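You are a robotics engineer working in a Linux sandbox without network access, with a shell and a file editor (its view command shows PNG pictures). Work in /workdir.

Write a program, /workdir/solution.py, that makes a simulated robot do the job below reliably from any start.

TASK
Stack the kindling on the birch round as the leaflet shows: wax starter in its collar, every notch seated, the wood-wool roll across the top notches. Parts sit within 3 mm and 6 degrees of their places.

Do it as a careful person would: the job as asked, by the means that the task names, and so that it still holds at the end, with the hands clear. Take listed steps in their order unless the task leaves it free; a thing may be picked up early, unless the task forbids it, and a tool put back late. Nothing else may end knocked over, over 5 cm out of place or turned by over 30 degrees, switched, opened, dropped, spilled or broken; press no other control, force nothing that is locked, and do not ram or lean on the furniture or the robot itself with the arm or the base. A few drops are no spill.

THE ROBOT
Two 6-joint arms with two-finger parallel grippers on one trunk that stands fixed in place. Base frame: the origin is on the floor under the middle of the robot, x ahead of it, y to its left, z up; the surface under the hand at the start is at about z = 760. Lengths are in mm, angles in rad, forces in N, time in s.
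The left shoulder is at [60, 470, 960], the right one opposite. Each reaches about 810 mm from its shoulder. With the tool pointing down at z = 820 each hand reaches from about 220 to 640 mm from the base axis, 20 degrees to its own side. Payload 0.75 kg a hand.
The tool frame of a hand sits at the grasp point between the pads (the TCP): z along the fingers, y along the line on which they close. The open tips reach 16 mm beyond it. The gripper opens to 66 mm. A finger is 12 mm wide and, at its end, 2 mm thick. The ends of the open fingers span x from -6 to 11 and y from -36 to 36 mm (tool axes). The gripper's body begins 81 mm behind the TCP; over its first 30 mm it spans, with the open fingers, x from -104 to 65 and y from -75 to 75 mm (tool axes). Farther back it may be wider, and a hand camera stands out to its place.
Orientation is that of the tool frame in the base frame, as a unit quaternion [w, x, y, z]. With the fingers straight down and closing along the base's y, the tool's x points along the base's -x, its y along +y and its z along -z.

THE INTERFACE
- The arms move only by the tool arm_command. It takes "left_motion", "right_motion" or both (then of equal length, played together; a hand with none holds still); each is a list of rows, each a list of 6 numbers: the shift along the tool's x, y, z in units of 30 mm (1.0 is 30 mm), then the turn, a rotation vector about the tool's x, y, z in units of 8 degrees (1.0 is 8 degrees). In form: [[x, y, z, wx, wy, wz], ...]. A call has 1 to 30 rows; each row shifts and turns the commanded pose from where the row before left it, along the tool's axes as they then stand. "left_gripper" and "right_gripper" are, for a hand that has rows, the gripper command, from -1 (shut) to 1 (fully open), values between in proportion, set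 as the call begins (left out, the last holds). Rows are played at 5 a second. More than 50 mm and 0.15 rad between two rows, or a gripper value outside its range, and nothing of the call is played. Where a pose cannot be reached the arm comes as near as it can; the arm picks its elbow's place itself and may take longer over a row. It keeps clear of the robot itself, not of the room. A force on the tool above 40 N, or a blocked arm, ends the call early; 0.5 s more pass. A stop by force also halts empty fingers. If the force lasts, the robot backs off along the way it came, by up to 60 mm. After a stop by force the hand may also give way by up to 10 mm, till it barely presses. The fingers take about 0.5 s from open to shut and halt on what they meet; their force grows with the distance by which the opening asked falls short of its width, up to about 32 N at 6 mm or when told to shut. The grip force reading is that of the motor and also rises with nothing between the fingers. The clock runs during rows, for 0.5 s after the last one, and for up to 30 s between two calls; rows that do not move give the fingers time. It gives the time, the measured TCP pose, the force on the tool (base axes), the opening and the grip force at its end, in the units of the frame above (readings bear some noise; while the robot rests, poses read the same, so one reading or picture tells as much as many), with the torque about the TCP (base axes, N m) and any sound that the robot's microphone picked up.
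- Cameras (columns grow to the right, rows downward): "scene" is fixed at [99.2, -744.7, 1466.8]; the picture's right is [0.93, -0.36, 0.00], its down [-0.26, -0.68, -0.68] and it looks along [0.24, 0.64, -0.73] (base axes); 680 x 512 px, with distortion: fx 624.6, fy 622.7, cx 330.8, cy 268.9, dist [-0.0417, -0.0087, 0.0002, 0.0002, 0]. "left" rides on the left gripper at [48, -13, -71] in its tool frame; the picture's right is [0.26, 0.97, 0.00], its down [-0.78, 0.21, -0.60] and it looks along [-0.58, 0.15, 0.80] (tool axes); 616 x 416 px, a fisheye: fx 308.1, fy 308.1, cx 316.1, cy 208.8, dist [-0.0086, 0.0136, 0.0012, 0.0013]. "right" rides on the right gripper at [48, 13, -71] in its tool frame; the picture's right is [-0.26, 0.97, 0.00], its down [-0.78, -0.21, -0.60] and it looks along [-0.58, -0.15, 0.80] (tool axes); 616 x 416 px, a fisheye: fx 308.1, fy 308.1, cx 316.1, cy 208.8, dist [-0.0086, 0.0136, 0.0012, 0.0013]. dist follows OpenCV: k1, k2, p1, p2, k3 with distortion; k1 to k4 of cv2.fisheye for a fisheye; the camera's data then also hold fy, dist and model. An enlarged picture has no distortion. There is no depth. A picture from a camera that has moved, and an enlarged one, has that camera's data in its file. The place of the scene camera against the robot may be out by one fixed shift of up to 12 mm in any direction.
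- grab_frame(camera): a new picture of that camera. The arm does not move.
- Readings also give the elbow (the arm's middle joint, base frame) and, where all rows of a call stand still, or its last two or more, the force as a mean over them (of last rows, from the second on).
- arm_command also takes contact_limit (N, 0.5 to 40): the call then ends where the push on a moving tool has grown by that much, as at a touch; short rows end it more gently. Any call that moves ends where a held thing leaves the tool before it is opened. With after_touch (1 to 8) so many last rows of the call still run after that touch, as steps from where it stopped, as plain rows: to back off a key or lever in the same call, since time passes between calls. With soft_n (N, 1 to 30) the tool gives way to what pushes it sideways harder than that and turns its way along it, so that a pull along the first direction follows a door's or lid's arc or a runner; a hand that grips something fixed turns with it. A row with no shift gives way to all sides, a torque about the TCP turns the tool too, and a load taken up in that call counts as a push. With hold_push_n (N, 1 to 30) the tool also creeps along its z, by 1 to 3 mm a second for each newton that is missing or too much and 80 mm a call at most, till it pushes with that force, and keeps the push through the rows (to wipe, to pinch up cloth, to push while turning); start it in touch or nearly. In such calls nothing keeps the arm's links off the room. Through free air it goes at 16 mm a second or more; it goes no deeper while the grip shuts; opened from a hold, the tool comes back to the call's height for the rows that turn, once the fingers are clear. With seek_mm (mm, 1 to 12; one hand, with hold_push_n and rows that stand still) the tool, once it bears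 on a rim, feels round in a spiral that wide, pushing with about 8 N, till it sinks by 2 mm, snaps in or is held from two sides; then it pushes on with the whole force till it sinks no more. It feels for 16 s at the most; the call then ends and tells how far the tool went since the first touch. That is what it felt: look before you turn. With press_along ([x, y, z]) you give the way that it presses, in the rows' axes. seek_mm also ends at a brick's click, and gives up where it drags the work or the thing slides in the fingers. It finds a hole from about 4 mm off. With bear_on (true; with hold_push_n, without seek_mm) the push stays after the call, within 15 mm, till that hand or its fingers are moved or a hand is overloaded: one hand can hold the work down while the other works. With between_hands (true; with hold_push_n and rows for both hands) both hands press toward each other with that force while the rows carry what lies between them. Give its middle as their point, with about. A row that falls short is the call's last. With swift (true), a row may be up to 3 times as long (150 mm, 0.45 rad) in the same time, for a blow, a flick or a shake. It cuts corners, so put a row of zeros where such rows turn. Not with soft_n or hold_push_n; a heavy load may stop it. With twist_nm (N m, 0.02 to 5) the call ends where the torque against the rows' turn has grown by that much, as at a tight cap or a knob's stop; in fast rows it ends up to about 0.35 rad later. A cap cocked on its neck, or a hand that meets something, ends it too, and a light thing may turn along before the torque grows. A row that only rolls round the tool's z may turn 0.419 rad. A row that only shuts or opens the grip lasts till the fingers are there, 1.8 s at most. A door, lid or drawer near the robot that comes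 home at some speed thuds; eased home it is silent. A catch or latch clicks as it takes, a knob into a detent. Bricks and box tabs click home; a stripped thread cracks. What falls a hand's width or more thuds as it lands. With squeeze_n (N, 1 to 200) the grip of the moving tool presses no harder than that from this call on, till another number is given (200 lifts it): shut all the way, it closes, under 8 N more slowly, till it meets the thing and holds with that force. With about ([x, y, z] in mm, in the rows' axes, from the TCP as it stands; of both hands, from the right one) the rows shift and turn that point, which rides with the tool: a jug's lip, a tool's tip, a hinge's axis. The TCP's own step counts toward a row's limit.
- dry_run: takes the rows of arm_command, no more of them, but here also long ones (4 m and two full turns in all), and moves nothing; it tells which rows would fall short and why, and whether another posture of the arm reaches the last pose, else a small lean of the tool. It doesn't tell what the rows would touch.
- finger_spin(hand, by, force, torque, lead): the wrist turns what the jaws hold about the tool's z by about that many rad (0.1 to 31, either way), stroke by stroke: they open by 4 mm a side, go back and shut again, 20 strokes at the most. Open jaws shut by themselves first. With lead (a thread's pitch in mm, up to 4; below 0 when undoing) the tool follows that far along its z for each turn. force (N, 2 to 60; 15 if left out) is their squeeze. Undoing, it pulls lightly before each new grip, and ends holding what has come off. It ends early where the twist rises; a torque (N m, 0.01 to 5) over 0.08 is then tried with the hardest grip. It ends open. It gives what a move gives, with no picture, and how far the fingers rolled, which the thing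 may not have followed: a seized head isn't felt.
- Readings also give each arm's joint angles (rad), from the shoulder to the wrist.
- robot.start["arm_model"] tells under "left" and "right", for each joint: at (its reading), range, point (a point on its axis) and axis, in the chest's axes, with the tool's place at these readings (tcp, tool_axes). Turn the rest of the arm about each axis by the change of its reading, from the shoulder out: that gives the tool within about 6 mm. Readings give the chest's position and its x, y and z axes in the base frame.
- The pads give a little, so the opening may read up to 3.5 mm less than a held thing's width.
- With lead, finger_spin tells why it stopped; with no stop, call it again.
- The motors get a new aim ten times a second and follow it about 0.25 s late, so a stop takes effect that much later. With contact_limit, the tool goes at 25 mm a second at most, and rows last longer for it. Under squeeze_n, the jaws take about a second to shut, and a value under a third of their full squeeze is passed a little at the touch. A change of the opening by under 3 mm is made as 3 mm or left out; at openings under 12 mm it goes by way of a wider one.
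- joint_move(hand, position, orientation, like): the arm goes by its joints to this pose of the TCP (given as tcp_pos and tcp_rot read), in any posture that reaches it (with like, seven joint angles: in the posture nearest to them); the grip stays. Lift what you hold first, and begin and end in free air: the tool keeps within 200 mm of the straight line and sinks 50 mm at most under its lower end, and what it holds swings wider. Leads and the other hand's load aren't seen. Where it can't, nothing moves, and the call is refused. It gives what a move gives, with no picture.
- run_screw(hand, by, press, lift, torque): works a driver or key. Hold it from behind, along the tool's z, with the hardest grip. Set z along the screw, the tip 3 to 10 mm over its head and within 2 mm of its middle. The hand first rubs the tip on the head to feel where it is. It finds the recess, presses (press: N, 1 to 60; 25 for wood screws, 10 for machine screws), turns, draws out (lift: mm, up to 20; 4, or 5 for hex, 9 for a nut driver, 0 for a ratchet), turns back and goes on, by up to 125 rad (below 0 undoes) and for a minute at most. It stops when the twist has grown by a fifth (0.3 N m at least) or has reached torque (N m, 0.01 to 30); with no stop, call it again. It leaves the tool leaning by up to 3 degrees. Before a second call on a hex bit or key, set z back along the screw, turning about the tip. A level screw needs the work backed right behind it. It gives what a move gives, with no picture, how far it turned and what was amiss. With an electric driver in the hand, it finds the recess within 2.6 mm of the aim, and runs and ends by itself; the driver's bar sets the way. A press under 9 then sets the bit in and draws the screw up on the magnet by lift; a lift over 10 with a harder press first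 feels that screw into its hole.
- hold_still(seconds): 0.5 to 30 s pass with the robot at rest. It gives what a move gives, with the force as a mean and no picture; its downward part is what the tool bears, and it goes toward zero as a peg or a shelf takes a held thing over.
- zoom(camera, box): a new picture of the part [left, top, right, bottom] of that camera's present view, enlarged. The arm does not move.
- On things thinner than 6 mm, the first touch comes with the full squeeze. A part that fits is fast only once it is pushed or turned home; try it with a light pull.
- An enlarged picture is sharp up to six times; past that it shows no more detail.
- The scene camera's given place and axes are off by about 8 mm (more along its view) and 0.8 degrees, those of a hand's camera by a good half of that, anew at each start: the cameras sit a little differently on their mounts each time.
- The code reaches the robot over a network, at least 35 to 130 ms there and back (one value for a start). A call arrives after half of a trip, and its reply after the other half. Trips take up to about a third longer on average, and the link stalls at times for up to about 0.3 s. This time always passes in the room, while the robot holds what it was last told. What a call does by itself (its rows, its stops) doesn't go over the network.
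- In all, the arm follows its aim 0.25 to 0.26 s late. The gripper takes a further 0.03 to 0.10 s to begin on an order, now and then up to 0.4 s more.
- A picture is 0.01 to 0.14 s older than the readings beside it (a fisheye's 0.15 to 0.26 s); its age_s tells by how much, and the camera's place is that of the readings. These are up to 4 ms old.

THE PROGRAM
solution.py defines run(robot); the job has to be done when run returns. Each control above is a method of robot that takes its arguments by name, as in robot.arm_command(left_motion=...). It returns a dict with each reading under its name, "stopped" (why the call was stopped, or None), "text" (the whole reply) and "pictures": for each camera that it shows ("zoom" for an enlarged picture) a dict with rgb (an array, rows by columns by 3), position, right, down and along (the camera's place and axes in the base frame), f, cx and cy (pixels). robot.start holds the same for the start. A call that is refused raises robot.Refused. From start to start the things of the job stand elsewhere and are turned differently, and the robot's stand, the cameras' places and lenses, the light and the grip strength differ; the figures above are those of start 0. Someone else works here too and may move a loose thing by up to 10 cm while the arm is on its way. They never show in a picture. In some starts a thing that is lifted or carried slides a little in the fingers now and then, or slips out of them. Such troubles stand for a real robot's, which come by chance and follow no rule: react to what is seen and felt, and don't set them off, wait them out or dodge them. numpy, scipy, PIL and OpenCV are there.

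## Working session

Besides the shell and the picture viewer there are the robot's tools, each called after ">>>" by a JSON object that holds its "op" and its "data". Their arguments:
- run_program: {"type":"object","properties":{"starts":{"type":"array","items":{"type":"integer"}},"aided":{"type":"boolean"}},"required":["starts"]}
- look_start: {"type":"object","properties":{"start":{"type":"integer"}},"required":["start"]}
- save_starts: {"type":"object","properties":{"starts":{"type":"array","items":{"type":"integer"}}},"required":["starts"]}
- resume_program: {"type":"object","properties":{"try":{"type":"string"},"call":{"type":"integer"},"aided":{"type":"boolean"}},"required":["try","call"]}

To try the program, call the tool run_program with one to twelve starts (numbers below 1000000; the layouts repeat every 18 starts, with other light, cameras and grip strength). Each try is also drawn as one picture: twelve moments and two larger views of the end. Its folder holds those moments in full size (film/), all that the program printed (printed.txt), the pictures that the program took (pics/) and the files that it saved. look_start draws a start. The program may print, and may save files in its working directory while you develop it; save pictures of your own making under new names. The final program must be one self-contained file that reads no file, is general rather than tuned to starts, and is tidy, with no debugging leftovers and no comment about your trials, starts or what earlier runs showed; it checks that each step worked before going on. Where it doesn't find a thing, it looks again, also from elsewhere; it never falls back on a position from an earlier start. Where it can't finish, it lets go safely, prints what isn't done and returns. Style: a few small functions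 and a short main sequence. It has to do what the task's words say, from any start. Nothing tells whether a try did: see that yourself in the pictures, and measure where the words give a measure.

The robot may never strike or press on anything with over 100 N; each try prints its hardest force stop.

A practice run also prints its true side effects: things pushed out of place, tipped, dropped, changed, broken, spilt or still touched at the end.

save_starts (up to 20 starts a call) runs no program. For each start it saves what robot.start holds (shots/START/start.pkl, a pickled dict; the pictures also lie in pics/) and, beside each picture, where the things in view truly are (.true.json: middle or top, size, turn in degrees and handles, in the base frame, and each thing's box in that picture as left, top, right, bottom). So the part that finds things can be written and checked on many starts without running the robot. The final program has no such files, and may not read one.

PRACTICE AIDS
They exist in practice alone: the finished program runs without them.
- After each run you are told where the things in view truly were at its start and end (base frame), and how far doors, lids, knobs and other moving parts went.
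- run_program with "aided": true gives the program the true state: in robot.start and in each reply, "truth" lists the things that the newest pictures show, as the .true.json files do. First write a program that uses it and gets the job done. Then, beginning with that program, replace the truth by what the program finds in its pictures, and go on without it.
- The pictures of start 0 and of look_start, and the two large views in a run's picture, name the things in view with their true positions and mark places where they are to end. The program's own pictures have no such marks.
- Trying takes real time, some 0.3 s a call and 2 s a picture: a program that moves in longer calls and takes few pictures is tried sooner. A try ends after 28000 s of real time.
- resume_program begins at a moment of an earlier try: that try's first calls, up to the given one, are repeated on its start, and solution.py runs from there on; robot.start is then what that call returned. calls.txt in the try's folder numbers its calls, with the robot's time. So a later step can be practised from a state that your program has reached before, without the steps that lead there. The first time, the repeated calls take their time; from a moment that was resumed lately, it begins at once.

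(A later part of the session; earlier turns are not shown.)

View /workdir/runs/026_start100/film.png

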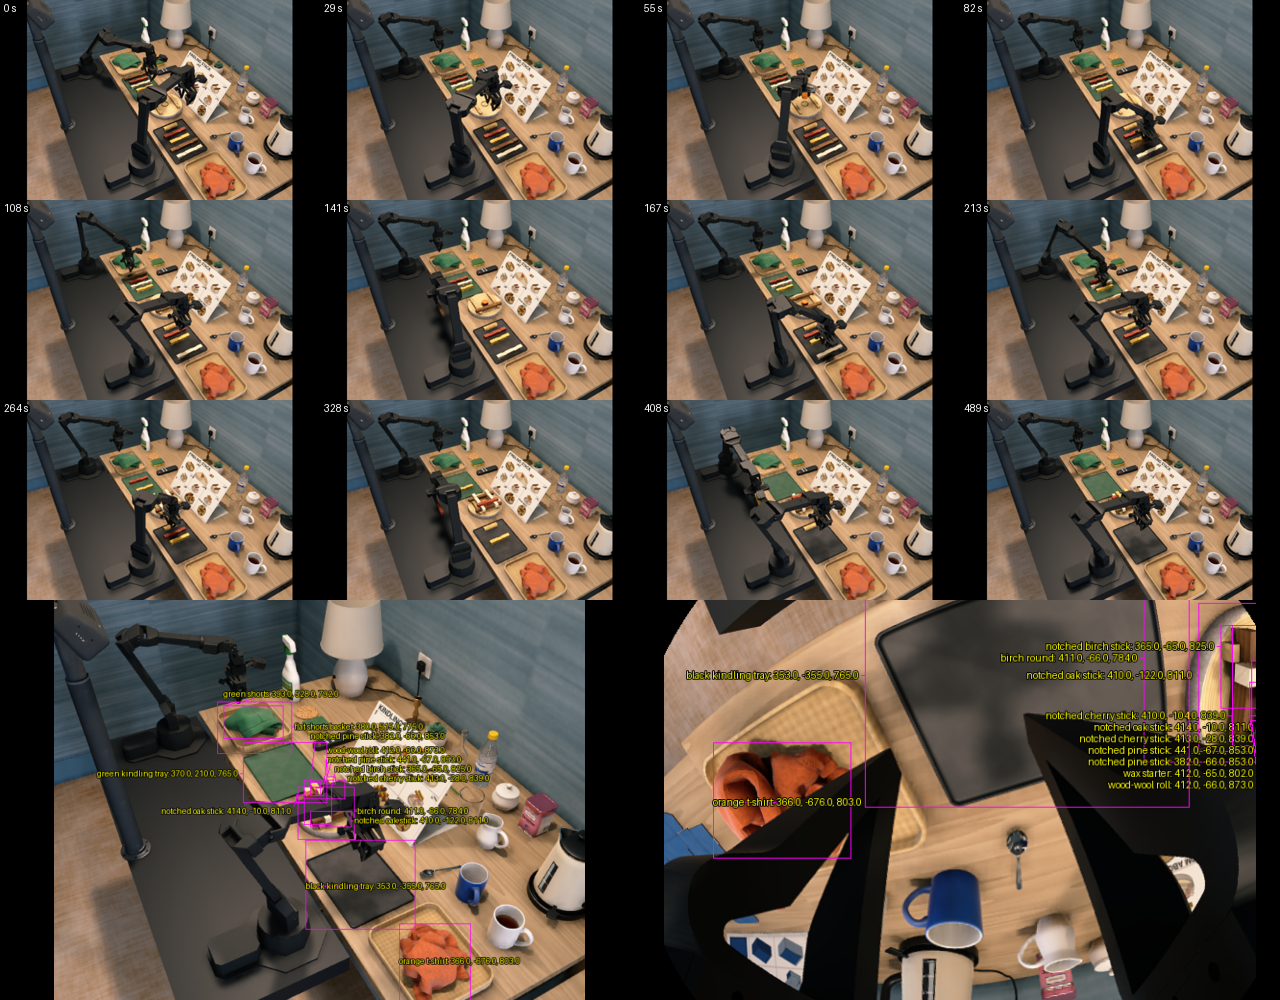

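>>> {"op": "run_program", "data": {"starts": [101,102,103,104,105]}}

```text
start 101: the program ran to its end; ended at 527 s after 309 calls; force stops 0; side effects: none; picture: runs/027_start101/film.png
truly, at the start (base frame, mm): birch round middle [427.0, -118.0, 784.0], turned -86.0 degrees; notched oak stick middle [420.0, 268.0, 776.0], turned -180.0 degrees; notched oak stick middle [424.0, -468.0, 776.0], turned -178.0 degrees; notched birch stick middle [425.0, -521.0, 776.0], turned -178.0 degrees; notched birch stick middle [420.0, 162.0, 776.0], turned -180.0 degrees; notched cherry stick middle [420.0, 215.0, 776.0], turned -180.0 degrees; notched cherry stick middle [420.0, -362.0, 776.0], turned -178.0 degrees; notched pine stick middle [422.0, -415.0, 776.0], turned -178.0 degrees; notched pine stick middle [420.0, 109.0, 776.0], turned -180.0 degrees; wax starter middle [390.0, 53.0, 777.0], turned 90.0 degrees; wood-wool roll middle [418.0, -307.0, 779.0], turned 92.0 degrees; green kindling tray middle [420.0, 160.0, 765.0], turned -90.0 degrees; black kindling tray middle [422.0, -413.0, 765.0], turned -88.0 degrees; kindling leaflet middle [687.0, -81.0, 893.0], turned -98.0 degrees; remote power key middle [600.0, 222.0, 784.0], slid to -0.0 (shut 0.0, open 2.0); teaspoon middle [640.0, -490.0, 767.0], turned 170.0 degrees
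truly, at the end (base frame, mm): birch round middle [427.0, -118.0, 784.0], turned -86.0 degrees; notched oak stick middle [424.0, -62.0, 811.0], turned 4.0 degrees; notched oak stick middle [431.0, -174.0, 811.0], turned -176.0 degrees; notched birch stick middle [475.0, -114.0, 825.0], turned -86.0 degrees; notched birch stick middle [381.0, -122.0, 825.0], turned 94.0 degrees; notched cherry stick middle [430.0, -156.0, 839.0], turned 4.0 degrees; notched cherry stick middle [425.0, -80.0, 839.0], turned -176.0 degrees; notched pine stick middle [398.0, -120.0, 853.0], turned -86.0 degrees; notched pine stick middle [456.0, -116.0, 853.0], turned 94.0 degrees; wax starter middle [428.0, -117.0, 802.0], turned 76.0 degrees; wood-wool roll middle [428.0, -118.0, 873.0], turned 94.0 degrees; green shorts middle [443.0, 478.0, 792.0], its own corners (two of the hem, then the upper outer ends) [[450.0, 522.0, 768.0], [444.0, 419.0, 767.0], [432.0, 429.0, 793.0], [398.0, 430.0, 767.0]], the middle of its top edge [453.0, 390.0, 803.0], 27% lying open; flat shorts basket middle [430.0, 465.0, 775.0], turned 90.0 degrees; black kindling tray middle [422.0, -413.0, 765.0], turned -88.0 degrees; green kindling tray middle [420.0, 160.0, 765.0], turned -90.0 degrees; right table drawer middle [460.0, -450.0, 650.0], slid to 0.0 (shut 0.0, open 330.0)
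truly, parts that move: remote power key slides from 0 (shut) to 2 (open) mm: -0 at the start, -0 to -0 on the way, -0 at the end; left table drawer slides from 0 (shut) to 330 (open) mm: 0 at the start, 0 to 0 on the way, 0 at the end; right table drawer slides from 0 (shut) to 330 (open) mm: 0 at the start, 0 to 0 on the way, 0 at the end; remote louder key slides from 0 (shut) to 2 (open) mm: -0 at the start, -0 to -0 on the way, -0 at the end; remote channel key slides from 0 (shut) to 2 (open) mm: -0 at the start, -0 to -0 on the way, -0 at the end

start 102: the program ran to its end; ended at 621 s after 347 calls; force stops 0; side effects: none; picture: runs/027_start102/film.png
truly, at the start (base frame, mm): birch round middle [374.0, 136.0, 784.0], turned -89.0 degrees; notched oak stick middle [370.0, 518.0, 776.0], turned -180.0 degrees; notched oak stick middle [351.0, -217.0, 776.0], turned -178.0 degrees; notched birch stick middle [353.0, -270.0, 776.0], turned -178.0 degrees; notched birch stick middle [370.0, 412.0, 776.0], turned -180.0 degrees; notched cherry stick middle [370.0, 465.0, 776.0], turned -180.0 degrees; notched cherry stick middle [348.0, -111.0, 776.0], turned -178.0 degrees; notched pine stick middle [350.0, -164.0, 776.0], turned -178.0 degrees; notched pine stick middle [370.0, 359.0, 776.0], turned -180.0 degrees; wax starter middle [340.0, 303.0, 777.0], turned 90.0 degrees; wood-wool roll middle [347.0, -56.0, 779.0], turned 92.0 degrees; green kindling tray middle [370.0, 410.0, 765.0], turned -90.0 degrees; black kindling tray middle [350.0, -162.0, 765.0], turned -88.0 degrees; kindling leaflet middle [615.0, 116.0, 893.0], turned -92.0 degrees; television remote middle [619.0, 480.0, 772.0], turned 180.0 degrees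; left table drawer middle [410.0, 500.0, 650.0], slid to 0.0 (shut 0.0, open 330.0)
truly, at the end (base frame, mm): birch round middle [375.0, 136.0, 784.0], turned -89.0 degrees; notched oak stick middle [376.0, 80.0, 811.0], turned -179.0 degrees; notched oak stick middle [374.0, 192.0, 811.0], turned 1.0 degrees; notched birch stick middle [422.0, 137.0, 825.0], turned -89.0 degrees; notched birch stick middle [328.0, 135.0, 825.0], turned 91.0 degrees; notched cherry stick middle [375.0, 98.0, 839.0], turned -180.0 degrees; notched cherry stick middle [374.0, 174.0, 839.0], turned 1.0 degrees; notched pine stick middle [403.0, 136.0, 853.0], turned -89.0 degrees; notched pine stick middle [345.0, 136.0, 853.0], turned 91.0 degrees; wax starter middle [374.0, 137.0, 802.0], turned 75.0 degrees; wood-wool roll middle [374.0, 136.0, 873.0], turned 91.0 degrees; orange t-shirt middle [366.0, -476.0, 803.0], its own corners (two of the hem, then the upper outer ends) [[409.0, -395.0, 768.0], [435.0, -563.0, 778.0], [382.0, -541.0, 767.0], [365.0, -441.0, 767.0]], the middle of its top edge [308.0, -564.0, 773.0], 19% lying open; green kindling tray middle [370.0, 410.0, 765.0], turned -90.0 degrees; flat t-shirt basket middle [380.0, -465.0, 775.0], turned 90.0 degrees; remote power key middle [550.0, 472.0, 784.0], slid to -0.0 (shut 0.0, open 2.0); black kindling tray middle [350.0, -162.0, 765.0], turned -88.0 degrees
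truly, parts that move: left table drawer slides from 0 (shut) to 330 (open) mm: 0 at the start, 0 to 0 on the way, 0 at the end; remote power key slides from 0 (shut) to 2 (open) mm: -0 at the start, -0 to -0 on the way, -0 at the end; remote louder key slides from 0 (shut) to 2 (open) mm: -0 at the start, -0 to -0 on the way, -0 at the end; right table drawer slides from 0 (shut) to 330 (open) mm: 0 at the start, 0 to 0 on the way, 0 at the end; remote channel key slides from 0 (shut) to 2 (open) mm: -0 at the start, -0 to -0 on the way, -0 at the end

start 103: the program ran to its end; ended at 545 s after 334 calls; force stops 0; side effects: none; picture: runs/027_start103/film.png
truly, at the start (base frame, mm): birch round middle [373.0, 213.0, 784.0], turned -90.0 degrees; notched oak stick middle [374.0, 615.0, 776.0], turned -176.0 degrees; notched oak stick middle [370.0, -115.0, 776.0], turned -180.0 degrees; notched birch stick middle [370.0, -168.0, 776.0], turned -180.0 degrees; notched birch stick middle [382.0, 510.0, 776.0], turned -176.0 degrees; notched cherry stick middle [378.0, 562.0, 776.0], turned -176.0 degrees; notched cherry stick middle [370.0, -9.0, 776.0], turned 180.0 degrees; notched pine stick middle [370.0, -62.0, 776.0], turned -180.0 degrees; notched pine stick middle [386.0, 457.0, 776.0], turned -176.0 degrees; wax starter middle [360.0, 399.0, 777.0], turned 94.0 degrees; wood-wool roll middle [370.0, 46.0, 779.0], turned 90.0 degrees; black kindling tray middle [370.0, -60.0, 765.0], turned -90.0 degrees; green kindling tray middle [382.0, 508.0, 765.0], turned -86.0 degrees; remote power key middle [550.0, 572.0, 784.0], slid to -0.0 (shut 0.0, open 2.0); right table drawer middle [410.0, -100.0, 650.0], slid to 0.0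 (shut 0.0, open 330.0); television remote middle [619.0, 580.0, 772.0], turned 180.0 degrees
truly, at the end (base frame, mm): birch round middle [374.0, 213.0, 784.0], turned -90.0 degrees; notched oak stick middle [373.0, 270.0, 811.0], turned -180.0 degrees; notched oak stick middle [374.0, 158.0, 811.0], turned 0.0 degrees; notched birch stick middle [327.0, 213.0, 825.0], turned -90.0 degrees; notched birch stick middle [421.0, 213.0, 825.0], turned 90.0 degrees; notched cherry stick middle [375.0, 175.0, 839.0], turned -180.0 degrees; notched cherry stick middle [374.0, 251.0, 839.0], turned -179.0 degrees; notched pine stick middle [404.0, 213.0, 853.0], turned -90.0 degrees; notched pine stick middle [345.0, 212.0, 853.0], turned 90.0 degrees; wax starter middle [374.0, 213.0, 802.0], turned 69.0 degrees; wood-wool roll middle [374.0, 213.0, 873.0], turned 91.0 degrees; orange t-shirt middle [366.0, -376.0, 803.0], its own corners (two of the hem, then the upper outer ends) [[409.0, -295.0, 768.0], [435.0, -463.0, 778.0], [382.0, -441.0, 767.0], [365.0, -341.0, 767.0]], the middle of its top edge [308.0, -464.0, 773.0], 19% lying open; flat t-shirt basket middle [380.0, -365.0, 775.0], turned 90.0 degrees; green kindling tray middle [382.0, 508.0, 765.0], turned -86.0 degrees; mug middle [600.0, -420.0, 807.0], turned -70.0 degrees; remote power key middle [550.0, 572.0, 784.0], slid to -0.0 (shut 0.0, open 2.0)
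truly, parts that move: remote power key slides from 0 (shut) to 2 (open) mm: -0 at the start, -0 to -0 on the way, -0 at the end; right table drawer slides from 0 (shut) to 330 (open) mm: 0 at the start, 0 to 0 on the way, 0 at the end; remote louder key slides from 0 (shut) to 2 (open) mm: -0 at the start, -0 to -0 on the way, -0 at the end; left table drawer slides from 0 (shut) to 330 (open) mm: 0 at the start, 0 to 0 on the way, 0 at the end

start 104: the program ran to its end; ended at 513 s after 307 calls; force stops 0; side effects: none; picture: runs/027_start104/film.png
truly, at the start (base frame, mm): birch round middle [449.0, -124.0, 784.0], turned -85.0 degrees; notched oak stick middle [439.0, 270.0, 776.0], turned 177.0 degrees; notched oak stick middle [420.0, -465.0, 776.0], turned -180.0 degrees; notched birch stick middle [420.0, -518.0, 776.0], turned -180.0 degrees; notched birch stick middle [433.0, 164.0, 776.0], turned 177.0 degrees; notched cherry stick middle [436.0, 217.0, 776.0], turned 177.0 degrees; notched cherry stick middle [420.0, -359.0, 776.0], turned 180.0 degrees; notched pine stick middle [420.0, -412.0, 776.0], turned -180.0 degrees; notched pine stick middle [430.0, 112.0, 776.0], turned 177.0 degrees; wax starter middle [396.0, 57.0, 777.0], turned 87.0 degrees; wood-wool roll middle [420.0, -304.0, 779.0], turned 90.0 degrees; black kindling tray middle [420.0, -410.0, 765.0], turned -90.0 degrees; green kindling tray middle [433.0, 162.0, 765.0], turned -93.0 degrees; remote power key middle [600.0, 222.0, 784.0], slid to -0.0 (shut 0.0, open 2.0); teaspoon middle [640.0, -490.0, 767.0], turned 170.0 degrees; right table drawer middle [460.0, -450.0, 650.0], slid to 0.0 (shut 0.0, open 330.0)
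truly, at the end (base frame, mm): birch round middle [449.0, -123.0, 784.0], turned -85.0 degrees; notched oak stick middle [455.0, -179.0, 811.0], turned 6.0 degrees; notched oak stick middle [445.0, -67.0, 811.0], turned -174.0 degrees; notched birch stick middle [497.0, -118.0, 825.0], turned -84.0 degrees; notched birch stick middle [403.0, -128.0, 825.0], turned 96.0 degrees; notched cherry stick middle [454.0, -161.0, 839.0], turned 6.0 degrees; notched cherry stick middle [446.0, -85.0, 839.0], turned -174.0 degrees; notched pine stick middle [478.0, -120.0, 853.0], turned -84.0 degrees; notched pine stick middle [421.0, -126.0, 853.0], turned 96.0 degrees; wax starter middle [450.0, -123.0, 802.0], turned 71.0 degrees; wood-wool roll middle [449.0, -122.0, 873.0], turned 96.0 degrees; green shorts middle [443.0, 478.0, 792.0], its own corners (two of the hem, then the upper outer ends) [[450.0, 522.0, 768.0], [444.0, 419.0, 767.0], [432.0, 429.0, 793.0], [398.0, 430.0, 767.0]], the middle of its top edge [453.0, 390.0, 803.0], 27% lying open; black kindling tray middle [420.0, -410.0, 765.0], turned -90.0 degrees; flat shorts basket middle [430.0, 465.0, 775.0], turned 90.0 degrees; green kindling tray middle [433.0, 162.0, 765.0], turned -93.0 degrees; right table drawer middle [460.0, -450.0, 650.0], slid to 0.0 (shut 0.0, open 330.0)
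truly, parts that move: remote power key slides from 0 (shut) to 2 (open) mm: -0 at the start, -0 to -0 on the way, -0 at the end; right table drawer slides from 0 (shut) to 330 (open) mm: 0 at the start, 0 to 0 on the way, 0 at the end; left table drawer slides from 0 (shut) to 330 (open) mm: 0 at the start, 0 to 0 on the way, 0 at the end; remote channel key slides from 0 (shut) to 2 (open) mm: -0 at the start, -0 to -0 on the way, -0 at the end; remote louder key slides from 0 (shut) to 2 (open) mm: -0 at the start, -0 to -0 on the way, -0 at the end

start 105: the program ran to its end; ended at 518 s after 309 calls; force stops 0; side effects: none; picture: runs/027_start105/film.png
truly, at the start (base frame, mm): birch round middle [399.0, -83.0, 784.0], turned -89.0 degrees; notched oak stick middle [356.0, 311.0, 776.0], turned -173.0 degrees; notched oak stick middle [379.0, -416.0, 776.0], turned -177.0 degrees; notched birch stick middle [381.0, -469.0, 776.0], turned -177.0 degrees; notched birch stick middle [370.0, 206.0, 776.0], turned -173.0 degrees; notched cherry stick middle [363.0, 259.0, 776.0], turned -173.0 degrees; notched cherry stick middle [374.0, -310.0, 776.0], turned -177.0 degrees; notched pine stick middle [376.0, -363.0, 776.0], turned -177.0 degrees; notched pine stick middle [377.0, 154.0, 776.0], turned -173.0 degrees; wax starter middle [354.0, 94.0, 777.0], turned 97.0 degrees; wood-wool roll middle [372.0, -255.0, 779.0], turned 93.0 degrees; green kindling tray middle [370.0, 204.0, 765.0], turned -83.0 degrees; black kindling tray middle [376.0, -361.0, 765.0], turned -87.0 degrees; teaspoon middle [590.0, -440.0, 767.0], turned 170.0 degrees; kindling leaflet middle [649.0, -60.0, 893.0], turned -91.0 degrees; mug middle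 [600.0, -560.0, 807.0], turned -120.0 degrees
truly, at the end (base frame, mm): birch round middle [399.0, -83.0, 784.0], turned -89.0 degrees; notched oak stick middle [398.0, -27.0, 811.0], turned 2.0 degrees; notched oak stick middle [401.0, -139.0, 811.0], turned -178.0 degrees; notched birch stick middle [447.0, -81.0, 825.0], turned -89.0 degrees; notched birch stick middle [353.0, -85.0, 825.0], turned 92.0 degrees; notched cherry stick middle [401.0, -121.0, 839.0], turned 2.0 degrees; notched cherry stick middle [399.0, -45.0, 839.0], turned -178.0 degrees; notched pine stick middle [429.0, -81.0, 853.0], turned -88.0 degrees; notched pine stick middle [371.0, -83.0, 853.0], turned 92.0 degrees; wax starter middle [399.0, -82.0, 802.0], turned 85.0 degrees; wood-wool roll middle [400.0, -83.0, 873.0], turned 91.0 degrees; green shorts middle [393.0, 528.0, 792.0], its own corners (two of the hem, then the upper outer ends) [[400.0, 572.0, 768.0], [394.0, 469.0, 767.0], [382.0, 479.0, 793.0], [348.0, 480.0, 767.0]], the middle of its top edge [403.0, 440.0, 803.0], 27% lying open; black kindling tray middle [376.0, -361.0, 765.0], turned -87.0 degrees; flat shorts basket middle [380.0, 515.0, 775.0], turned 90.0 degrees; orange t-shirt middle [366.0, -676.0, 803.0], its own corners (two of the hem, then the upper outer ends) [[409.0, -595.0, 768.0], [435.0, -763.0, 778.0], [382.0, -741.0, 767.0], [365.0, -641.0, 767.0]], the middle of its top edge [308.0, -764.0, 773.0], 19% lying open; green kindling tray middle [370.0, 204.0, 765.0], turned -83.0 degrees
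truly, parts that move: remote power key slides from 0 (shut) to 2 (open) mm: -0 at the start, -0 to -0 on the way, -0 at the end; left table drawer slides from 0 (shut) to 330 (open) mm: 0 at the start, 0 to 0 on the way, 0 at the end; remote louder key slides from 0 (shut) to 2 (open) mm: -0 at the start, -0 to -0 on the way, -0 at the end; remote channel key slides from 0 (shut) to 2 (open) mm: -0 at the start, -0 to -0 on the way, -0 at the end
```

```bash
cd /workdir && cmp solution.py final_v1.py && python chk.py <<'E'
101: 427 -118 784 -86, 424 -62 811 4, 431 -174 811 -176, 475 -114 825 -86, 381 -122 825 94, 430 -156 839 4, 425 -80 839 -176, 398 -120 853 -86, 456 -116 853 94, 428 -117 802 76, 428 -118 873 94
102: 375 136 784 -89, 376 80 811 -179, 374 192 811 1, 422 137 825 -89, 328 135 825 91, 375 98 839 -180, 374 174 839 1, 403 136 853 -89, 345 136 853 91, 374 137 802 75, 374 136 873 91
103: 374 213 784 -90, 373 270 811 -180, 374 158 811 0, 327 213 825 -90, 421 213 825 90, 375 175 839 -180, 374 251 839 -179, 404 213 853 -90, 345 212 853 90, 374 213 802 69, 374 213 873 91
104: 449 -123 784 -85, 455 -179 811 6, 445 -67 811 -174, 497 -118 825 -84, 403 -128 825 96, 454 -161 839 6, 446 -85 839 -174, 478 -120 853 -84, 421 -126 853 96, 450 -123 802 71, 449 -122 873 96
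105: 399 -83 784 -89, 398 -27 811 2, 401 -139 811 -178, 447 -81 825 -89, 353 -85 825 92, 401 -121 839 2, 399 -45 839 -178, 429 -81 853 -88, 371 -83 853 92, 399 -82 802 85, 400 -83 873 91
E
cat chk.py; ls runs | tail -12; ls runs/027_start102
```

```text
101 10 seats, worst 1.4 mm 0 deg [0.9 0.2 1.3 1.1 0.4 0.7 0.1 0.1 1.4 1. ]
102 10 seats, worst 1.4 mm 1 deg [0.  0.  0.2 0.2 0.7 0.3 1.1 1.1 1.4 1. ]
103 10 seats, worst 1.4 mm 1 deg [1.4 1.  0.  0.  1.  0.  1.  1.  0.  0. ]
104 10 seats, worst 1.7 mm 1 deg [1.1 0.9 1.5 1.2 1.7 0.3 0.5 1.  1.  1. ]
105 10 seats, worst 1.8 mm 1 deg [0.  1.  1.6 1.5 1.3 0.7 1.8 1.1 1.  1. ]
# offsets from the leaflet's places, from the true end state pasted on stdin (one start per line)
import sys,re,numpy as np
SEAT={'wax starter':([(0,0)],802,None),'notched oak stick':([(0,-56),(0,56)],811,0),'notched birch stick':([(47,0),(-47,0)],825,90),'notched cherry stick':([(0,-38),(0,38)],839,0),'notched pine stick':([(29,0),(-29,0)],853,90),'wood-wool roll':([(0,0)],873,90)}
for l in sys.stdin:
    if not l.strip(): continue
    name,rest=l.split(':');G=[list(map(float,g.split())) for g in rest.split(',')]
    R=G[0];a=np.radians(R[3]+90);M=np.array([[np.cos(a),np.sin(a)],[-np.sin(a),np.cos(a)]]);out=[];used=set();ang=0
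    for g in G[1:]:
        n,(S,z,yaw)=min(SEAT.items(),key=lambda s:abs(s[1][1]-g[2]));p=M@(np.array(g[:2])-R[:2]);s=min(S,key=lambda s:np.hypot(*(p-s)));used.add((n,s))
        out.append(np.linalg.norm(np.r_[p-s,g[2]-z]))
        if yaw is not None: ang=max(ang,abs((g[3]-np.degrees(a)-yaw+90)%180-90))
    print(name,len(used),'seats, worst %.1f mm %.0f deg'%(max(out),ang),np.round(out,1))
020_start32
021_start0
022_start20
023_start19
024_start19
025_start19
026_start100
027_start101
027_start102
027_start103
027_start104
027_start105
calls.txt
film
film.png
pics
printed.txt
solution.py
```

```bash
cd /workdir && sed -n 1,500p solution.py
```

```text
"""Stack the kindling on the birch round as the leaflet shows.

Things are found by fitting their edges in the hand cameras' pictures. The arm nearer the
round builds; what it cannot reach, the other arm lays ready on the robot's flat deck.
Lengths are in mm, angles in rad, and a pose is a 4 x 4 matrix.
"""
import itertools
from contextlib import suppress
from dataclasses import dataclass

import cv2
import numpy as np
from numpy.linalg import inv, norm
from scipy.linalg import block_diag
from scipy.spatial import ConvexHull, cKDTree
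from scipy.spatial.transform import Rotation


# ---------------------------------------------------------------- poses

def frame(shift=(0, 0, 0), turn=(0, 0, 0)):
    pose = np.eye(4)
    pose[:3, :3], pose[:3, 3] = Rotation.from_rotvec(turn).as_matrix(), shift
    return pose


def flat(place=(0, 0, 0), yaw=0.0):
    return frame(place, (0, 0, yaw))


def yaw_of(pose):
    return np.arctan2(pose[1, 0], pose[0, 0])


def twist(pose):
    return np.r_[pose[:3, 3], Rotation.from_matrix(pose[:3, :3]).as_rotvec()]


def gap(start, end):
    """The shift and turn, in base axes, that lead from one pose to another."""
    return np.r_[end[:3, 3] - start[:3, 3], twist(end @ inv(start))[3:]]


def moved(pose, shift=(0, 0, 0), turn=(0, 0, 0)):
    """The pose shifted along the base axes and turned about its own origin."""
    result = frame(turn=turn) @ pose
    result[:3, 3] = pose[:3, 3] + shift
    return result


def unroll(pose):
    """The quarter turns about its length that bring a stick on its side or back upright."""
    quarters = np.round(np.arctan2(pose[2, 1], pose[2, 2]) / (np.pi / 2))
    return frame(turn=(-quarters * np.pi / 2, 0, 0))


def put(pose, points):
    return points @ pose[:3, :3].T + pose[:3, 3]


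def unit(vectors):
    return vectors / np.maximum(norm(vectors, axis=-1, keepdims=True), 1e-9)


def spread(shift, degrees, pivot=np.eye(4)):
    """Covariance of a pose that may be off by so much along and about the pivot's axes."""
    deviation = np.r_[np.broadcast_to(shift, 3), np.radians(np.broadcast_to(degrees, 3))]
    carry = np.kron(np.eye(2), pivot[:3, :3])
    carry[:3, 3:] = np.cross(pivot[:3, 3], pivot[:3, :3].T).T
    return carry @ np.diag(deviation ** 2) @ carry.T


# ---------------------------------------------------------------- shapes

RIDGE, CREASE, SMOOTH = range(3)


class Shape:
    """Edge samples (point, tangent, two face normals) and the convex solids that hide them.

    In a stack, `parts` tells to which loose part each sample belongs; 0 is the fixed one.
    """

    def __init__(self, edges=np.zeros((0, 4, 3)), sorts=np.zeros(0, int), solids=(), parts=0):
        self.edges, self.sorts, self.solids = edges, sorts, list(solids)
        self.parts = np.broadcast_to(parts, len(sorts))

    def __add__(self, other):
        return Shape(np.r_[self.edges, other.edges], np.r_[self.sorts, other.sorts],
                     self.solids + other.solids, np.r_[self.parts, other.parts])

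    def at(self, pose, part=0):
        edges, back = self.edges @ pose[:3, :3].T, inv(pose)
        edges[:, 0] += pose[:3, 3]
        return Shape(edges, self.sorts, [planes @ back for planes in self.solids], self.parts + part)


def line(start, end, normals, sort=RIDGE):
    run = np.subtract(end, start)
    count = int(norm(run)) + 1
    edges = np.array([[start, unit(run), *normals]] * count, float)
    edges[:, 0] += np.outer((np.arange(count) + 0.5) / count, run)
    return Shape(edges, np.full(count, sort))


def solid(corners):
    return Shape(solids=[np.unique(ConvexHull(list(corners)).equations.round(4), axis=0)])


def prism(profile, half, smooth=False, taper=1):
    """The edges of a clockwise (x, z) profile, drawn out to both sides along y.

    The far edge of a flat side is left out where that side is seen almost edge-on.
    """
    corners, side = np.array([(x, 0, z) for x, z in profile], float), np.array([0, 1.0, 0])
    following = np.roll(corners, -1, 0)
    normals, shape = unit(np.cross(following - corners, side)), Shape()
    for a, b, normal, before in zip(corners, following, normals, np.roll(normals, 1, 0)):
        sort = SMOOTH if smooth else RIDGE if np.cross(before, normal)[1] > 0 else CREASE
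        shape += line(a - half * side, a + half * side, (before, normal), sort)
        for end in (side, -side):
            faces = normal, end + (0 if smooth else 0.15) * normal
            shape += line(taper * a + half * end, taper * b + half * end, faces)
    return shape


def cylinder(radius, half, taper=1):
    """A cylinder along y, its end faces narrower by the taper."""
    angles = np.linspace(0, 2 * np.pi, 48, endpoint=False)
    profile = radius * np.c_[np.cos(angles), -np.sin(angles)]
    core = solid((x, y, z) for x, z in 0.97 * taper * profile[::3] for y in (0.3 - half, half - 0.3))
    return prism(profile, half, True, taper) + core


def ring(radius, height, facing, sort=RIDGE):
    angles = np.linspace(0, 2 * np.pi, int(6 * radius), endpoint=False)
    out = np.c_[np.cos(angles), np.sin(angles), 0 * angles]
    up = np.tile([0, 0, 1.0], (len(out), 1))
    edges = np.stack([radius * out + height * up, np.cross(up, out), up, facing * out], 1)
    return Shape(edges, np.full(len(out), sort))


def stick(half, above, below, foot=11):
    """A stick along x, 20 wide and 22 high, with chamfered notches at the given places."""
    notch = [(-12.3, 11), (-10.8, 9.5), (-10.8, 7), (10.8, 7), (10.8, 9.5), (12.3, 11)]
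    top, bottom = ([(-half, end)] + [(x + u, z) for x in places for u, z in notch] + [(half, end)]
                   for places, end in ((above, 11), (below, foot)))
    shape = prism(top + [(-x, -z) for x, z in bottom], 10)
    shape += solid(itertools.product((0.3 - half, half - 0.3), (-9.7, 9.7), (-6.1, 6.1)))
    for sign, face in ((1, top), (-1, bottom)):
        for (a, z), (b, _) in zip(face[::6], face[1::6]):
            shape += solid(itertools.product((a + 0.3, b - 0.3), (-9.7, 9.7), (0, sign * (z - 0.3))))
    return shape


def birch_round():
    """The round's top with its bark and collar, and the two rails along y."""
    shape = ring(111, 0, 1) + ring(113, 0, 1) + ring(24.5, 5, 1) + ring(21, 5, -1)
    shape += ring(24.5, 0, 1, CREASE) + ring(21, 0, -1, CREASE)
    for x in (-65, 65):
        shape += stick(80, (-56, 56), (), foot=6.4).at(flat((x, 0, 6.4), np.pi / 2))
    return shape


def finger_edges(width):
    """The fingers' outline as the hand camera sees it, in the tool frame."""
    corners = ((17.6, 21.9, -29), (8.4, 1.8, 16), (8.4, 0, 16), (-1.6, 0, 16), (-17.5, 4.5, -29))
    shape = Shape()
    for sign in (-1, 1):
        points = [(x, sign * (width / 2 + out), z) for x, out, z in corners]
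            shape += line(a, b, ((0, 0, -1), (0, 0, 1)))
    return shape


def finger_solids(width):
    tip = [(x, out, 17) for x in (-2.3, 9.2) for out in (-0.5, 2.5)]
    root = [(x, out, -55) for x in (-28, 25) for out in (5, 36)]
    knuckle = list(itertools.product((-30, 26), (6, 45), (-42, -75)))
    return sum((solid((x, sign * (width / 2 + out), z) for x, out, z in corners)
                for sign in (-1, 1) for corners in (tip + root, knuckle)), Shape())


# ---------------------------------------------------------------- the kit

@dataclass(eq=False)
class Kind:
    name: str
    shape: Shape
    size: tuple
    colour: tuple           # log(red / green), log(green / blue), least brightness
    squeeze: float = 200
    pinch: float = 0        # how far above its middle the pads take it
    margin: float = 1.7     # how far beside its place it may land before it is set anew


ROUND = Kind('birch round', birch_round(), (222, 222, 0), (0.19, 0.40, 150))
WAX = Kind('wax starter', cylinder(19.9, 11.6).at(frame(turn=(np.pi / 2, 0, 0))), (40, 40, 24), (0.5, 0.86, 150),
           squeeze=14, pinch=8)
OAK = Kind('oak stick', stick(91, (-47, 47), (-65, 65)), (182, 20, 22), (0.38, 0.47, 110))
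BIRCH = Kind('birch stick', stick(82, (-38, 38), (-56, 56)), (164, 20, 22), (0.09, 0.22, 170))
CHERRY = Kind('cherry stick', stick(73, (-29, 29), (-47, 47)), (146, 20, 22), (0.71, 0.35, 130))
PINE = Kind('pine stick', stick(64, (0,), (-38, 38)), (128, 20, 22), (0.19, 0.71, 170))
ROLL = Kind('wood-wool roll', cylinder(13.85, 45, 0.863).at(flat(yaw=np.pi / 2)), (90, 26, 26), (0.21, 0.53, 170),
            squeeze=10, margin=1)
STICKS = OAK, BIRCH, CHERRY, PINE

# The leaflet's steps, each with its seat in the frame of the round's top.
STEPS = [(WAX, flat((0, 0, 11.3))),
         *((OAK, flat((0, y, 20.4))) for y in (-56, 56)),
         *((BIRCH, flat((x, 0, 34.4), np.pi / 2)) for x in (47, -47)),
         *((CHERRY, flat((0, y, 48.4))) for y in (-38, 38)),
         *((PINE, flat((x, 0, 62.4), np.pi / 2)) for x in (29, -29)),
         (ROLL, flat((0, 0, 82.7)))]

TRAY_FLOOR, ROUND_TOP = 765, 790.6
DECK, DECK_EDGE = flat((120, 0, 833), np.pi / 2), 170


# ---------------------------------------------------------------- seeing

BINS = 12
PLANAR = [0, 1, 5]          # of a twist: x, y and yaw
GOOD = 0.5                  # share of a thing's edges that has to be borne out


def edge_distances(image):
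    """For each of BINS edge directions, every pixel's distance to the nearest such edge."""
    tone = np.log(image + 20)
    gx, gy = cv2.Sobel(tone, -1, 1, 0) / 8, cv2.Sobel(tone, -1, 0, 1) / 8
    channel = np.argmax(gx * gx + gy * gy, 2)[..., None]
    gx, gy = (np.take_along_axis(g, channel, 2)[..., 0] for g in (gx, gy))
    edge = cv2.Canny((gx * 2e4).astype(np.int16), (gy * 2e4).astype(np.int16), 300, 600, L2gradient=True)
    way = np.arctan2(gy, gx) * BINS / np.pi
    near = [(edge > 0) & (abs((way - k + BINS / 2) % BINS - BINS / 2) < 1) for k in range(BINS)]
    return np.array([cv2.distanceTransform(np.uint8(~mask), cv2.DIST_L2, 3) for mask in near])


def bin_of(along):
    return np.round(np.arctan2(along[:, 0], -along[:, 1]) * BINS / np.pi).astype(int) % BINS


class View:
    """An undistorted picture, the camera's pose, and what is known to block the sight."""

    def __init__(self, picture, camera, hidden=Shape()):
        self.image = cv2.GaussianBlur(picture['rgb'].astype(np.float32), (0, 0), 0.7)
        self.f, self.centre = picture['f'], np.array([picture['cx'], picture['cy']])
        self.size = np.array(self.image.shape[1::-1])
        self.camera, self.hidden = camera, hidden
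        self.distances = edge_distances(self.image)

    def project(self, points):
        return self.f * points[..., :2] / np.maximum(points[..., 2:], 1) + self.centre

    def sample(self, pixels):
        grid = pixels.reshape(len(pixels), -1, 2).astype(np.float32)
        colours = cv2.remap(self.image, grid, None, cv2.INTER_LINEAR, borderMode=cv2.BORDER_REPLICATE)
        return colours.reshape(*pixels.shape[:-1], 3)


def blocked(points, solids):
    """Which points, given in the camera's frame, lie behind one of the solids."""
    behind = np.zeros(len(points), bool)
    for planes in solids:
        rate = points @ planes[:, :3].T
        reach = -planes[:, 3] / np.where(abs(rate) < 1e-9, 1e-9, rate)
        behind |= np.where(rate < 0, reach, 0).max(1) < np.where(rate < 0, 1, reach).min(1).clip(max=1)
    return behind


def facing(shape):
    """Which edge samples, given in the camera's frame, show, and which are part of the contour."""
    fronts = ((shape.edges[:, 2:] * shape.edges[:, :1]).sum(2) < 0).sum(1)
    return np.choose(shape.sorts, [fronts > 0, fronts == 2, fronts == 1]), fronts == 1


def outline(view, shape, pose):
    """Evenly spread points on the visible edges, their direction in the picture, and their parts."""
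    seen = shape.at(pose)
    points, (shows, contour) = seen.edges[:, 0], facing(seen)
    pixels = view.project(points)
    step = view.project(points + seen.edges[:, 1]) - pixels
    length = norm(step, axis=1)
    inside = (points[:, 2] > 20) & (pixels > 6).all(1) & (pixels < view.size - 7).all(1)
    keep = np.flatnonzero(shows & inside & (length > 0.25))
    keep = keep[np.diff(np.cumsum(length[keep]) // 5, prepend=-1) > 0]
    keep = keep[~blocked(points[keep], seen.solids + view.hidden.at(inv(view.camera)).solids)]
    pixels, along, contour = pixels[keep], unit(step[keep]), contour[keep]
    a, b = cKDTree(pixels).query_pairs(4, output_type='ndarray').T
    apart = abs(((pixels[b] - pixels[a]) * along[a, ::-1] * (-1, 1)).sum(1))
    merge = (abs((along[a] * along[b]).sum(1)) > 0.95) & (apart > 0.4) & (apart < 2.5)
    clear = contour | ~np.isin(np.arange(len(keep)), np.r_[a[merge], b[merge]])
    return shape.edges[keep[clear], 0], along[clear], shape.parts[keep[clear]]


def sensitivity(view, points, along, pose):
    """How far each edge point moves across its edge, in pixels, as the pose changes."""
    seen, across = put(pose, points), along[:, ::-1] * (-1, 1)
    pull = np.c_[across, -(across * seen[:, :2]).sum(1) / seen[:, 2]] * view.f / seen[:, 2:] @ pose[:3, :3]
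    return np.c_[pull, np.cross(points, pull)]


def rough_fit(view, points, along, guess, cov):
    """Annealed random search for the pose near the guess whose edges lie closest to the picture's."""
    rng = np.random.default_rng(0)
    some = rng.permutation(len(points))[:220]
    points, along, root = points[some], along[some], np.linalg.cholesky(cov)

    def rating(draws, blur):
        steps = draws @ root.T
        turns = guess[:3, :3] @ Rotation.from_rotvec(steps[:, 3:]).as_matrix()
        seen = points @ turns.transpose(0, 2, 1) + put(guess, steps[:, :3])[:, None]
        u, v = np.clip(view.project(seen) + 0.5, 0, view.size - 1).astype(int).transpose(2, 0, 1)
        closeness = 1 / (1 + (view.distances[bin_of(along), v, u] / blur) ** 2)
        return closeness.mean(1) - 0.002 * (draws ** 2).sum(1)

    slopes = sensitivity(view, points, along, guess) @ root
    stiffness, axes = np.linalg.eigh(slopes.T @ slopes / len(slopes))
    draws = 1.2 * rng.normal(size=(4800, 6))
    for blur, count in ((5, 120), (4, 100), (3, 60), (2.5, 40), (2, 25), (1.5, 12)):
        best = draws[np.argsort(-rating(draws, blur))[:count]]
        jitter = rng.normal(size=(1200, 6)) / np.sqrt(stiffness / (0.45 * blur) ** 2 + 4) @ axes.T
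        draws = np.r_[best, best[np.arange(1200) % count] + jitter]
    return guess @ frame(*np.split(root @ draws[np.argmax(rating(draws, 1.5))], 2))


def edge_offsets(view, pixels, along, reach):
    """How far across each expected edge the picture's edge lies, and how strong it is."""
    steps, across = np.arange(-6, 6.1, 0.5), along[:, ::-1] * (-1, 1)
    grid = (pixels[:, None, None] + steps[:, None, None] * across[:, None, None]
            + np.linspace(-3, 3, 5)[:, None] * along[:, None, None])
    strip = view.sample(grid).mean(2)
    slope = norm(strip[:, 2:] - strip[:, :-2], axis=2)
    a, b, c = slope[:, :-2], slope[:, 1:-1], slope[:, 2:]
    offset = steps[2:-2] + 0.25 * (a - c) / np.minimum(a - 2 * b + c, -1e-6)
    strength = np.where((b >= a) & (b > c), b / (norm(strip[:, 2:-2], axis=2) + 30), 0)
    best = np.arange(len(b)), np.argmax(strength / (strength + 0.08) * np.exp(-0.5 * (offset / reach) ** 2), 1)
    return offset[best].clip(-6, 6), strength[best]


def play(count):
    """Covariance of a stack's loose parts on the level: each has its own play, and that of the layers below."""
    layers = (np.arange(count) + 1) // 2
    return np.kron(np.minimum.outer(layers, layers) + np.eye(count), 0.15 * np.eye(2))


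def fit(view, shape, guess, cov):
    """The shape's pose near the guess, the share of its edges that bear it out, and its loose parts' shifts.

    The share is that of the worst-held degree of freedom, so that a stick does not pass
    on its long edges alone.
    """
    count = shape.parts.max()
    guess, prior = inv(view.camera) @ guess, inv(block_diag(cov, play(count)))
    pose, shifts = guess, np.zeros((count, 2))
    for stage in (None, (2.5, 2, 1.5), (1.2, 1, 1)):
        resting, along, parts = outline(view, shape, pose)
        if len(resting) < 20:
            return view.camera @ guess, 0.0, shifts
        if stage is None:
            pose = rough_fit(view, resting, along, guess, cov)
            continue
        member = parts[:, None] == np.arange(1, count + 1)
        for reach in stage:
            points = resting + member @ shifts @ np.eye(2, 3)
            offset, strength = edge_offsets(view, view.project(put(pose, points)), along, reach)
            slopes = sensitivity(view, points, along, pose)
            slopes = np.c_[slopes, member.repeat(2, 1) * np.tile(slopes[:, :2], count)]
            stray, step = np.r_[twist(inv(guess) @ pose), shifts.ravel()], np.zeros(len(prior))
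            for _ in range(3):
                weight = 0.5 / (1 + (0.02 / (strength + 1e-6)) ** 2) / (1 + (2 * (offset - slopes @ step) / reach) ** 2)
                step = np.linalg.solve(slopes.T * weight @ slopes + prior, slopes.T @ (weight * offset) - prior @ stray)
            pose, shifts = pose @ frame(step[:3], step[3:6]), shifts + step[6:].reshape(count, 2)
    hit = (strength > 0.012) & (abs(offset - slopes @ step) < 0.7 + 0.15 * view.f / put(pose, points)[:, 2])
    slopes, prior = slopes[:, PLANAR], prior[np.ix_(PLANAR, PLANAR)]
    shares = np.linalg.eigvals(np.linalg.solve(slopes.T @ slopes + prior, slopes.T * hit @ slopes + prior))
    return view.camera @ pose, min(hit.mean(), 1.5 * shares.real.min()), shifts


def likeness(colours, kind):
    tone, (*tint, bright) = np.log(colours + 8), kind.colour
    miss = norm(tone[..., :2] - tone[..., 1:] - tint, axis=-1) / (0.11 + 0.13 * norm(tint))
    return (np.exp(-0.5 * miss ** 2) * np.minimum(colours.max(-1) / bright, 1) ** 3).astype(np.float32)


def colour_points(kind):
    """Points within the part's outline as seen from above, and points just around it."""
    if kind in (ROUND, WAX):
        circle = ring(12, 0, 1).edges[:, 0, :2] * kind.size[0] / 24
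        return 0.75 * circle[::6], 1.5 * circle[::4]
    x, y = kind.size[0] / 2, kind.size[1] / 2
    inside = itertools.product(np.linspace(5 - x, x - 5, 12), (-y / 2, y / 2))
    around = [*itertools.product(np.linspace(-x, x, 4), (-y - 14, y + 14)),
              *itertools.product((-x - 16, -x - 9, x + 9, x + 16), (-y / 2, y / 2))]
    return np.array(list(inside)), np.array(around)


def candidates(view, kind, height):
    """Likely poses of a thing whose middle is at this height, from its outline and colour in a top view."""
    cell, half, pad = 2.0, 130, 90
    top = height + kind.size[2] / 2 * (kind is not ROLL)
    ahead = view.camera[:3, 3] + view.camera[:3, 2] * (60, 60, 0)
    span = cell * np.arange(-half, half)
    ground = np.stack(np.meshgrid(ahead[0] + span, ahead[1] + span, [top]), -1).reshape(-1, 3)
    seen = put(inv(view.camera), ground)
    pixels = view.project(seen)
    shows = (pixels > 1).all(1) & (pixels < view.size - 2).all(1)
    shows &= ~blocked(seen, view.hidden.at(inv(view.camera)).solids)
    image = view.sample(pixels.reshape(2 * half, 2 * half, 2))
    layers = np.r_[1 / (1 + (edge_distances(image) / 1.5) ** 2), [likeness(image, kind)]]
    layers = np.where(shows.reshape(image.shape[:2]), layers, np.float32(0.3))
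    layers = np.pad(layers, ((0, 0), (pad, pad), (pad, pad)), constant_values=0.3)

    def mean(which, points):
        corners = np.round(points / cell).astype(int) + pad
        return sum(layers[k, v:v + 2 * half, u:u + 2 * half] for k, (u, v) in zip(which, corners)) / len(points)

    edges = kind.shape.edges[facing(kind.shape.at(frame((0, 0, -5000))))[0]]
    edges = edges[abs(edges[:, 1, 2]) < 0.5]
    edges = edges[::len(edges) // 90 + 1]
    yaws = np.radians([0] if kind is WAX else np.arange(-90, 90, 3))
    scores = []
    for yaw in yaws:
        turn = flat(yaw=yaw)[:2, :2].T
        inside, around = (mean(itertools.repeat(BINS), points @ turn) for points in colour_points(kind))
        scores.append(mean(bin_of(edges[:, 1, :2] @ turn), edges[:, 0, :2] @ turn) + 0.6 * inside - 0.3 * around)
    score, which = np.max(scores, 0).ravel(), np.argmax(scores, 0).ravel()
    for _ in range(5):
        best = np.argmax(score)
        pose = flat((*ground[best, :2], height), yaws[which[best]])
        yield score[best], pose
        score[(abs(put(inv(pose), ground)[:, :2]) < np.divide(kind.size[:2], 4) + 8).all(1)] = 0


# ---------------------------------------------------------------- the arms

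DOWN = frame(turn=(0, np.pi, 0))
PAD, TIP = np.array([[3, 0, 10], [3, 0, 16]])              # where the pads hold best, and where they end
WIDE, NARROW = [50, 0, 566, 416], [100, 0, 516, 416]       # zoom boxes
WRIST, STRETCH = 200, 594                                  # wrist to TCP; shoulder to wrist at most
RUN_UP = np.array([16, -45, -30, 16, 16, 16]) / 1000       # per joint, more than its friction holds
SLACK = np.array([0, -27, -18, 0, 9, 0]) / 1000            # per joint, lost in turning from down to up


class Mishap(Exception):
    """A step did not work out, but may be taken up again."""


class Stuck(Exception):
    """The job cannot go on."""


def rows_along(poses):
    """Rows for arm_command that lead straight from pose to pose, never turning by way of the back."""
    path = [poses[0]]
    for pair in zip(poses, poses[1:]):
        a, b = (np.r_[p[:3, 3], Rotation.from_matrix((p @ DOWN)[:3, :3]).as_euler('ZYX')] for p in pair)
        count = int(max(norm(b[:3] - a[:3]) / 32, norm(b[3:] - a[3:]) / 0.13)) + 1
        for between in np.linspace(a, b, count + 1)[1:]:
            path.append(frame(between[:3], Rotation.from_euler('ZYX', between[3:]).as_rotvec()) @ DOWN)
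    units = np.repeat([30, np.radians(8)], 3)
    return [(twist(inv(a) @ b) / units).tolist() for a, b in zip(path, path[1:])]


class Arm:
    """One arm with its camera.

    Friction leaves each joint short of its command, so every exact move ends with the same
    short run-up; `lag` leads from the commanded pose to where such a move comes to rest.
    """

    def __init__(self, robot, side):
        self.robot, self.side, self.model = robot, side, robot.start['arm_model'][side]
        self.chest = np.array(robot.start['chest position'])
        self.shoulder = self.chest + self.model['point'][1]
        self.level, self.tilt_doubt = np.zeros(3), 3.0      # how the hand truly leans against its readings
        self.mount = None                                   # the camera's true pose on the hand
        self.load, self.held = None, None                   # the kind of part in the fingers, and its pose there
        self.origin = None                                  # where that part was taken from
        self.note(robot.start)
        self.order, self.lag = self.reading, np.zeros(6)

    def note(self, reply):
        turn = Rotation.from_quat(np.roll(reply[self.side + '_tcp_rot'], -1)).as_rotvec()
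        self.reading = frame(reply[self.side + '_tcp_pos'], turn)
        self.joints, self.width = reply[self.side + '_joint angles'], reply[self.side + '_grip_width']

    @property
    def pose(self):
        return moved(self.reading, turn=self.level)

    @property
    def aim(self):
        return moved(self.order, *np.split(self.lag, 2))

    @property
    def holding(self):
        return self.load is not None and abs(self.width - self.load.size[1]) < 4.5
```

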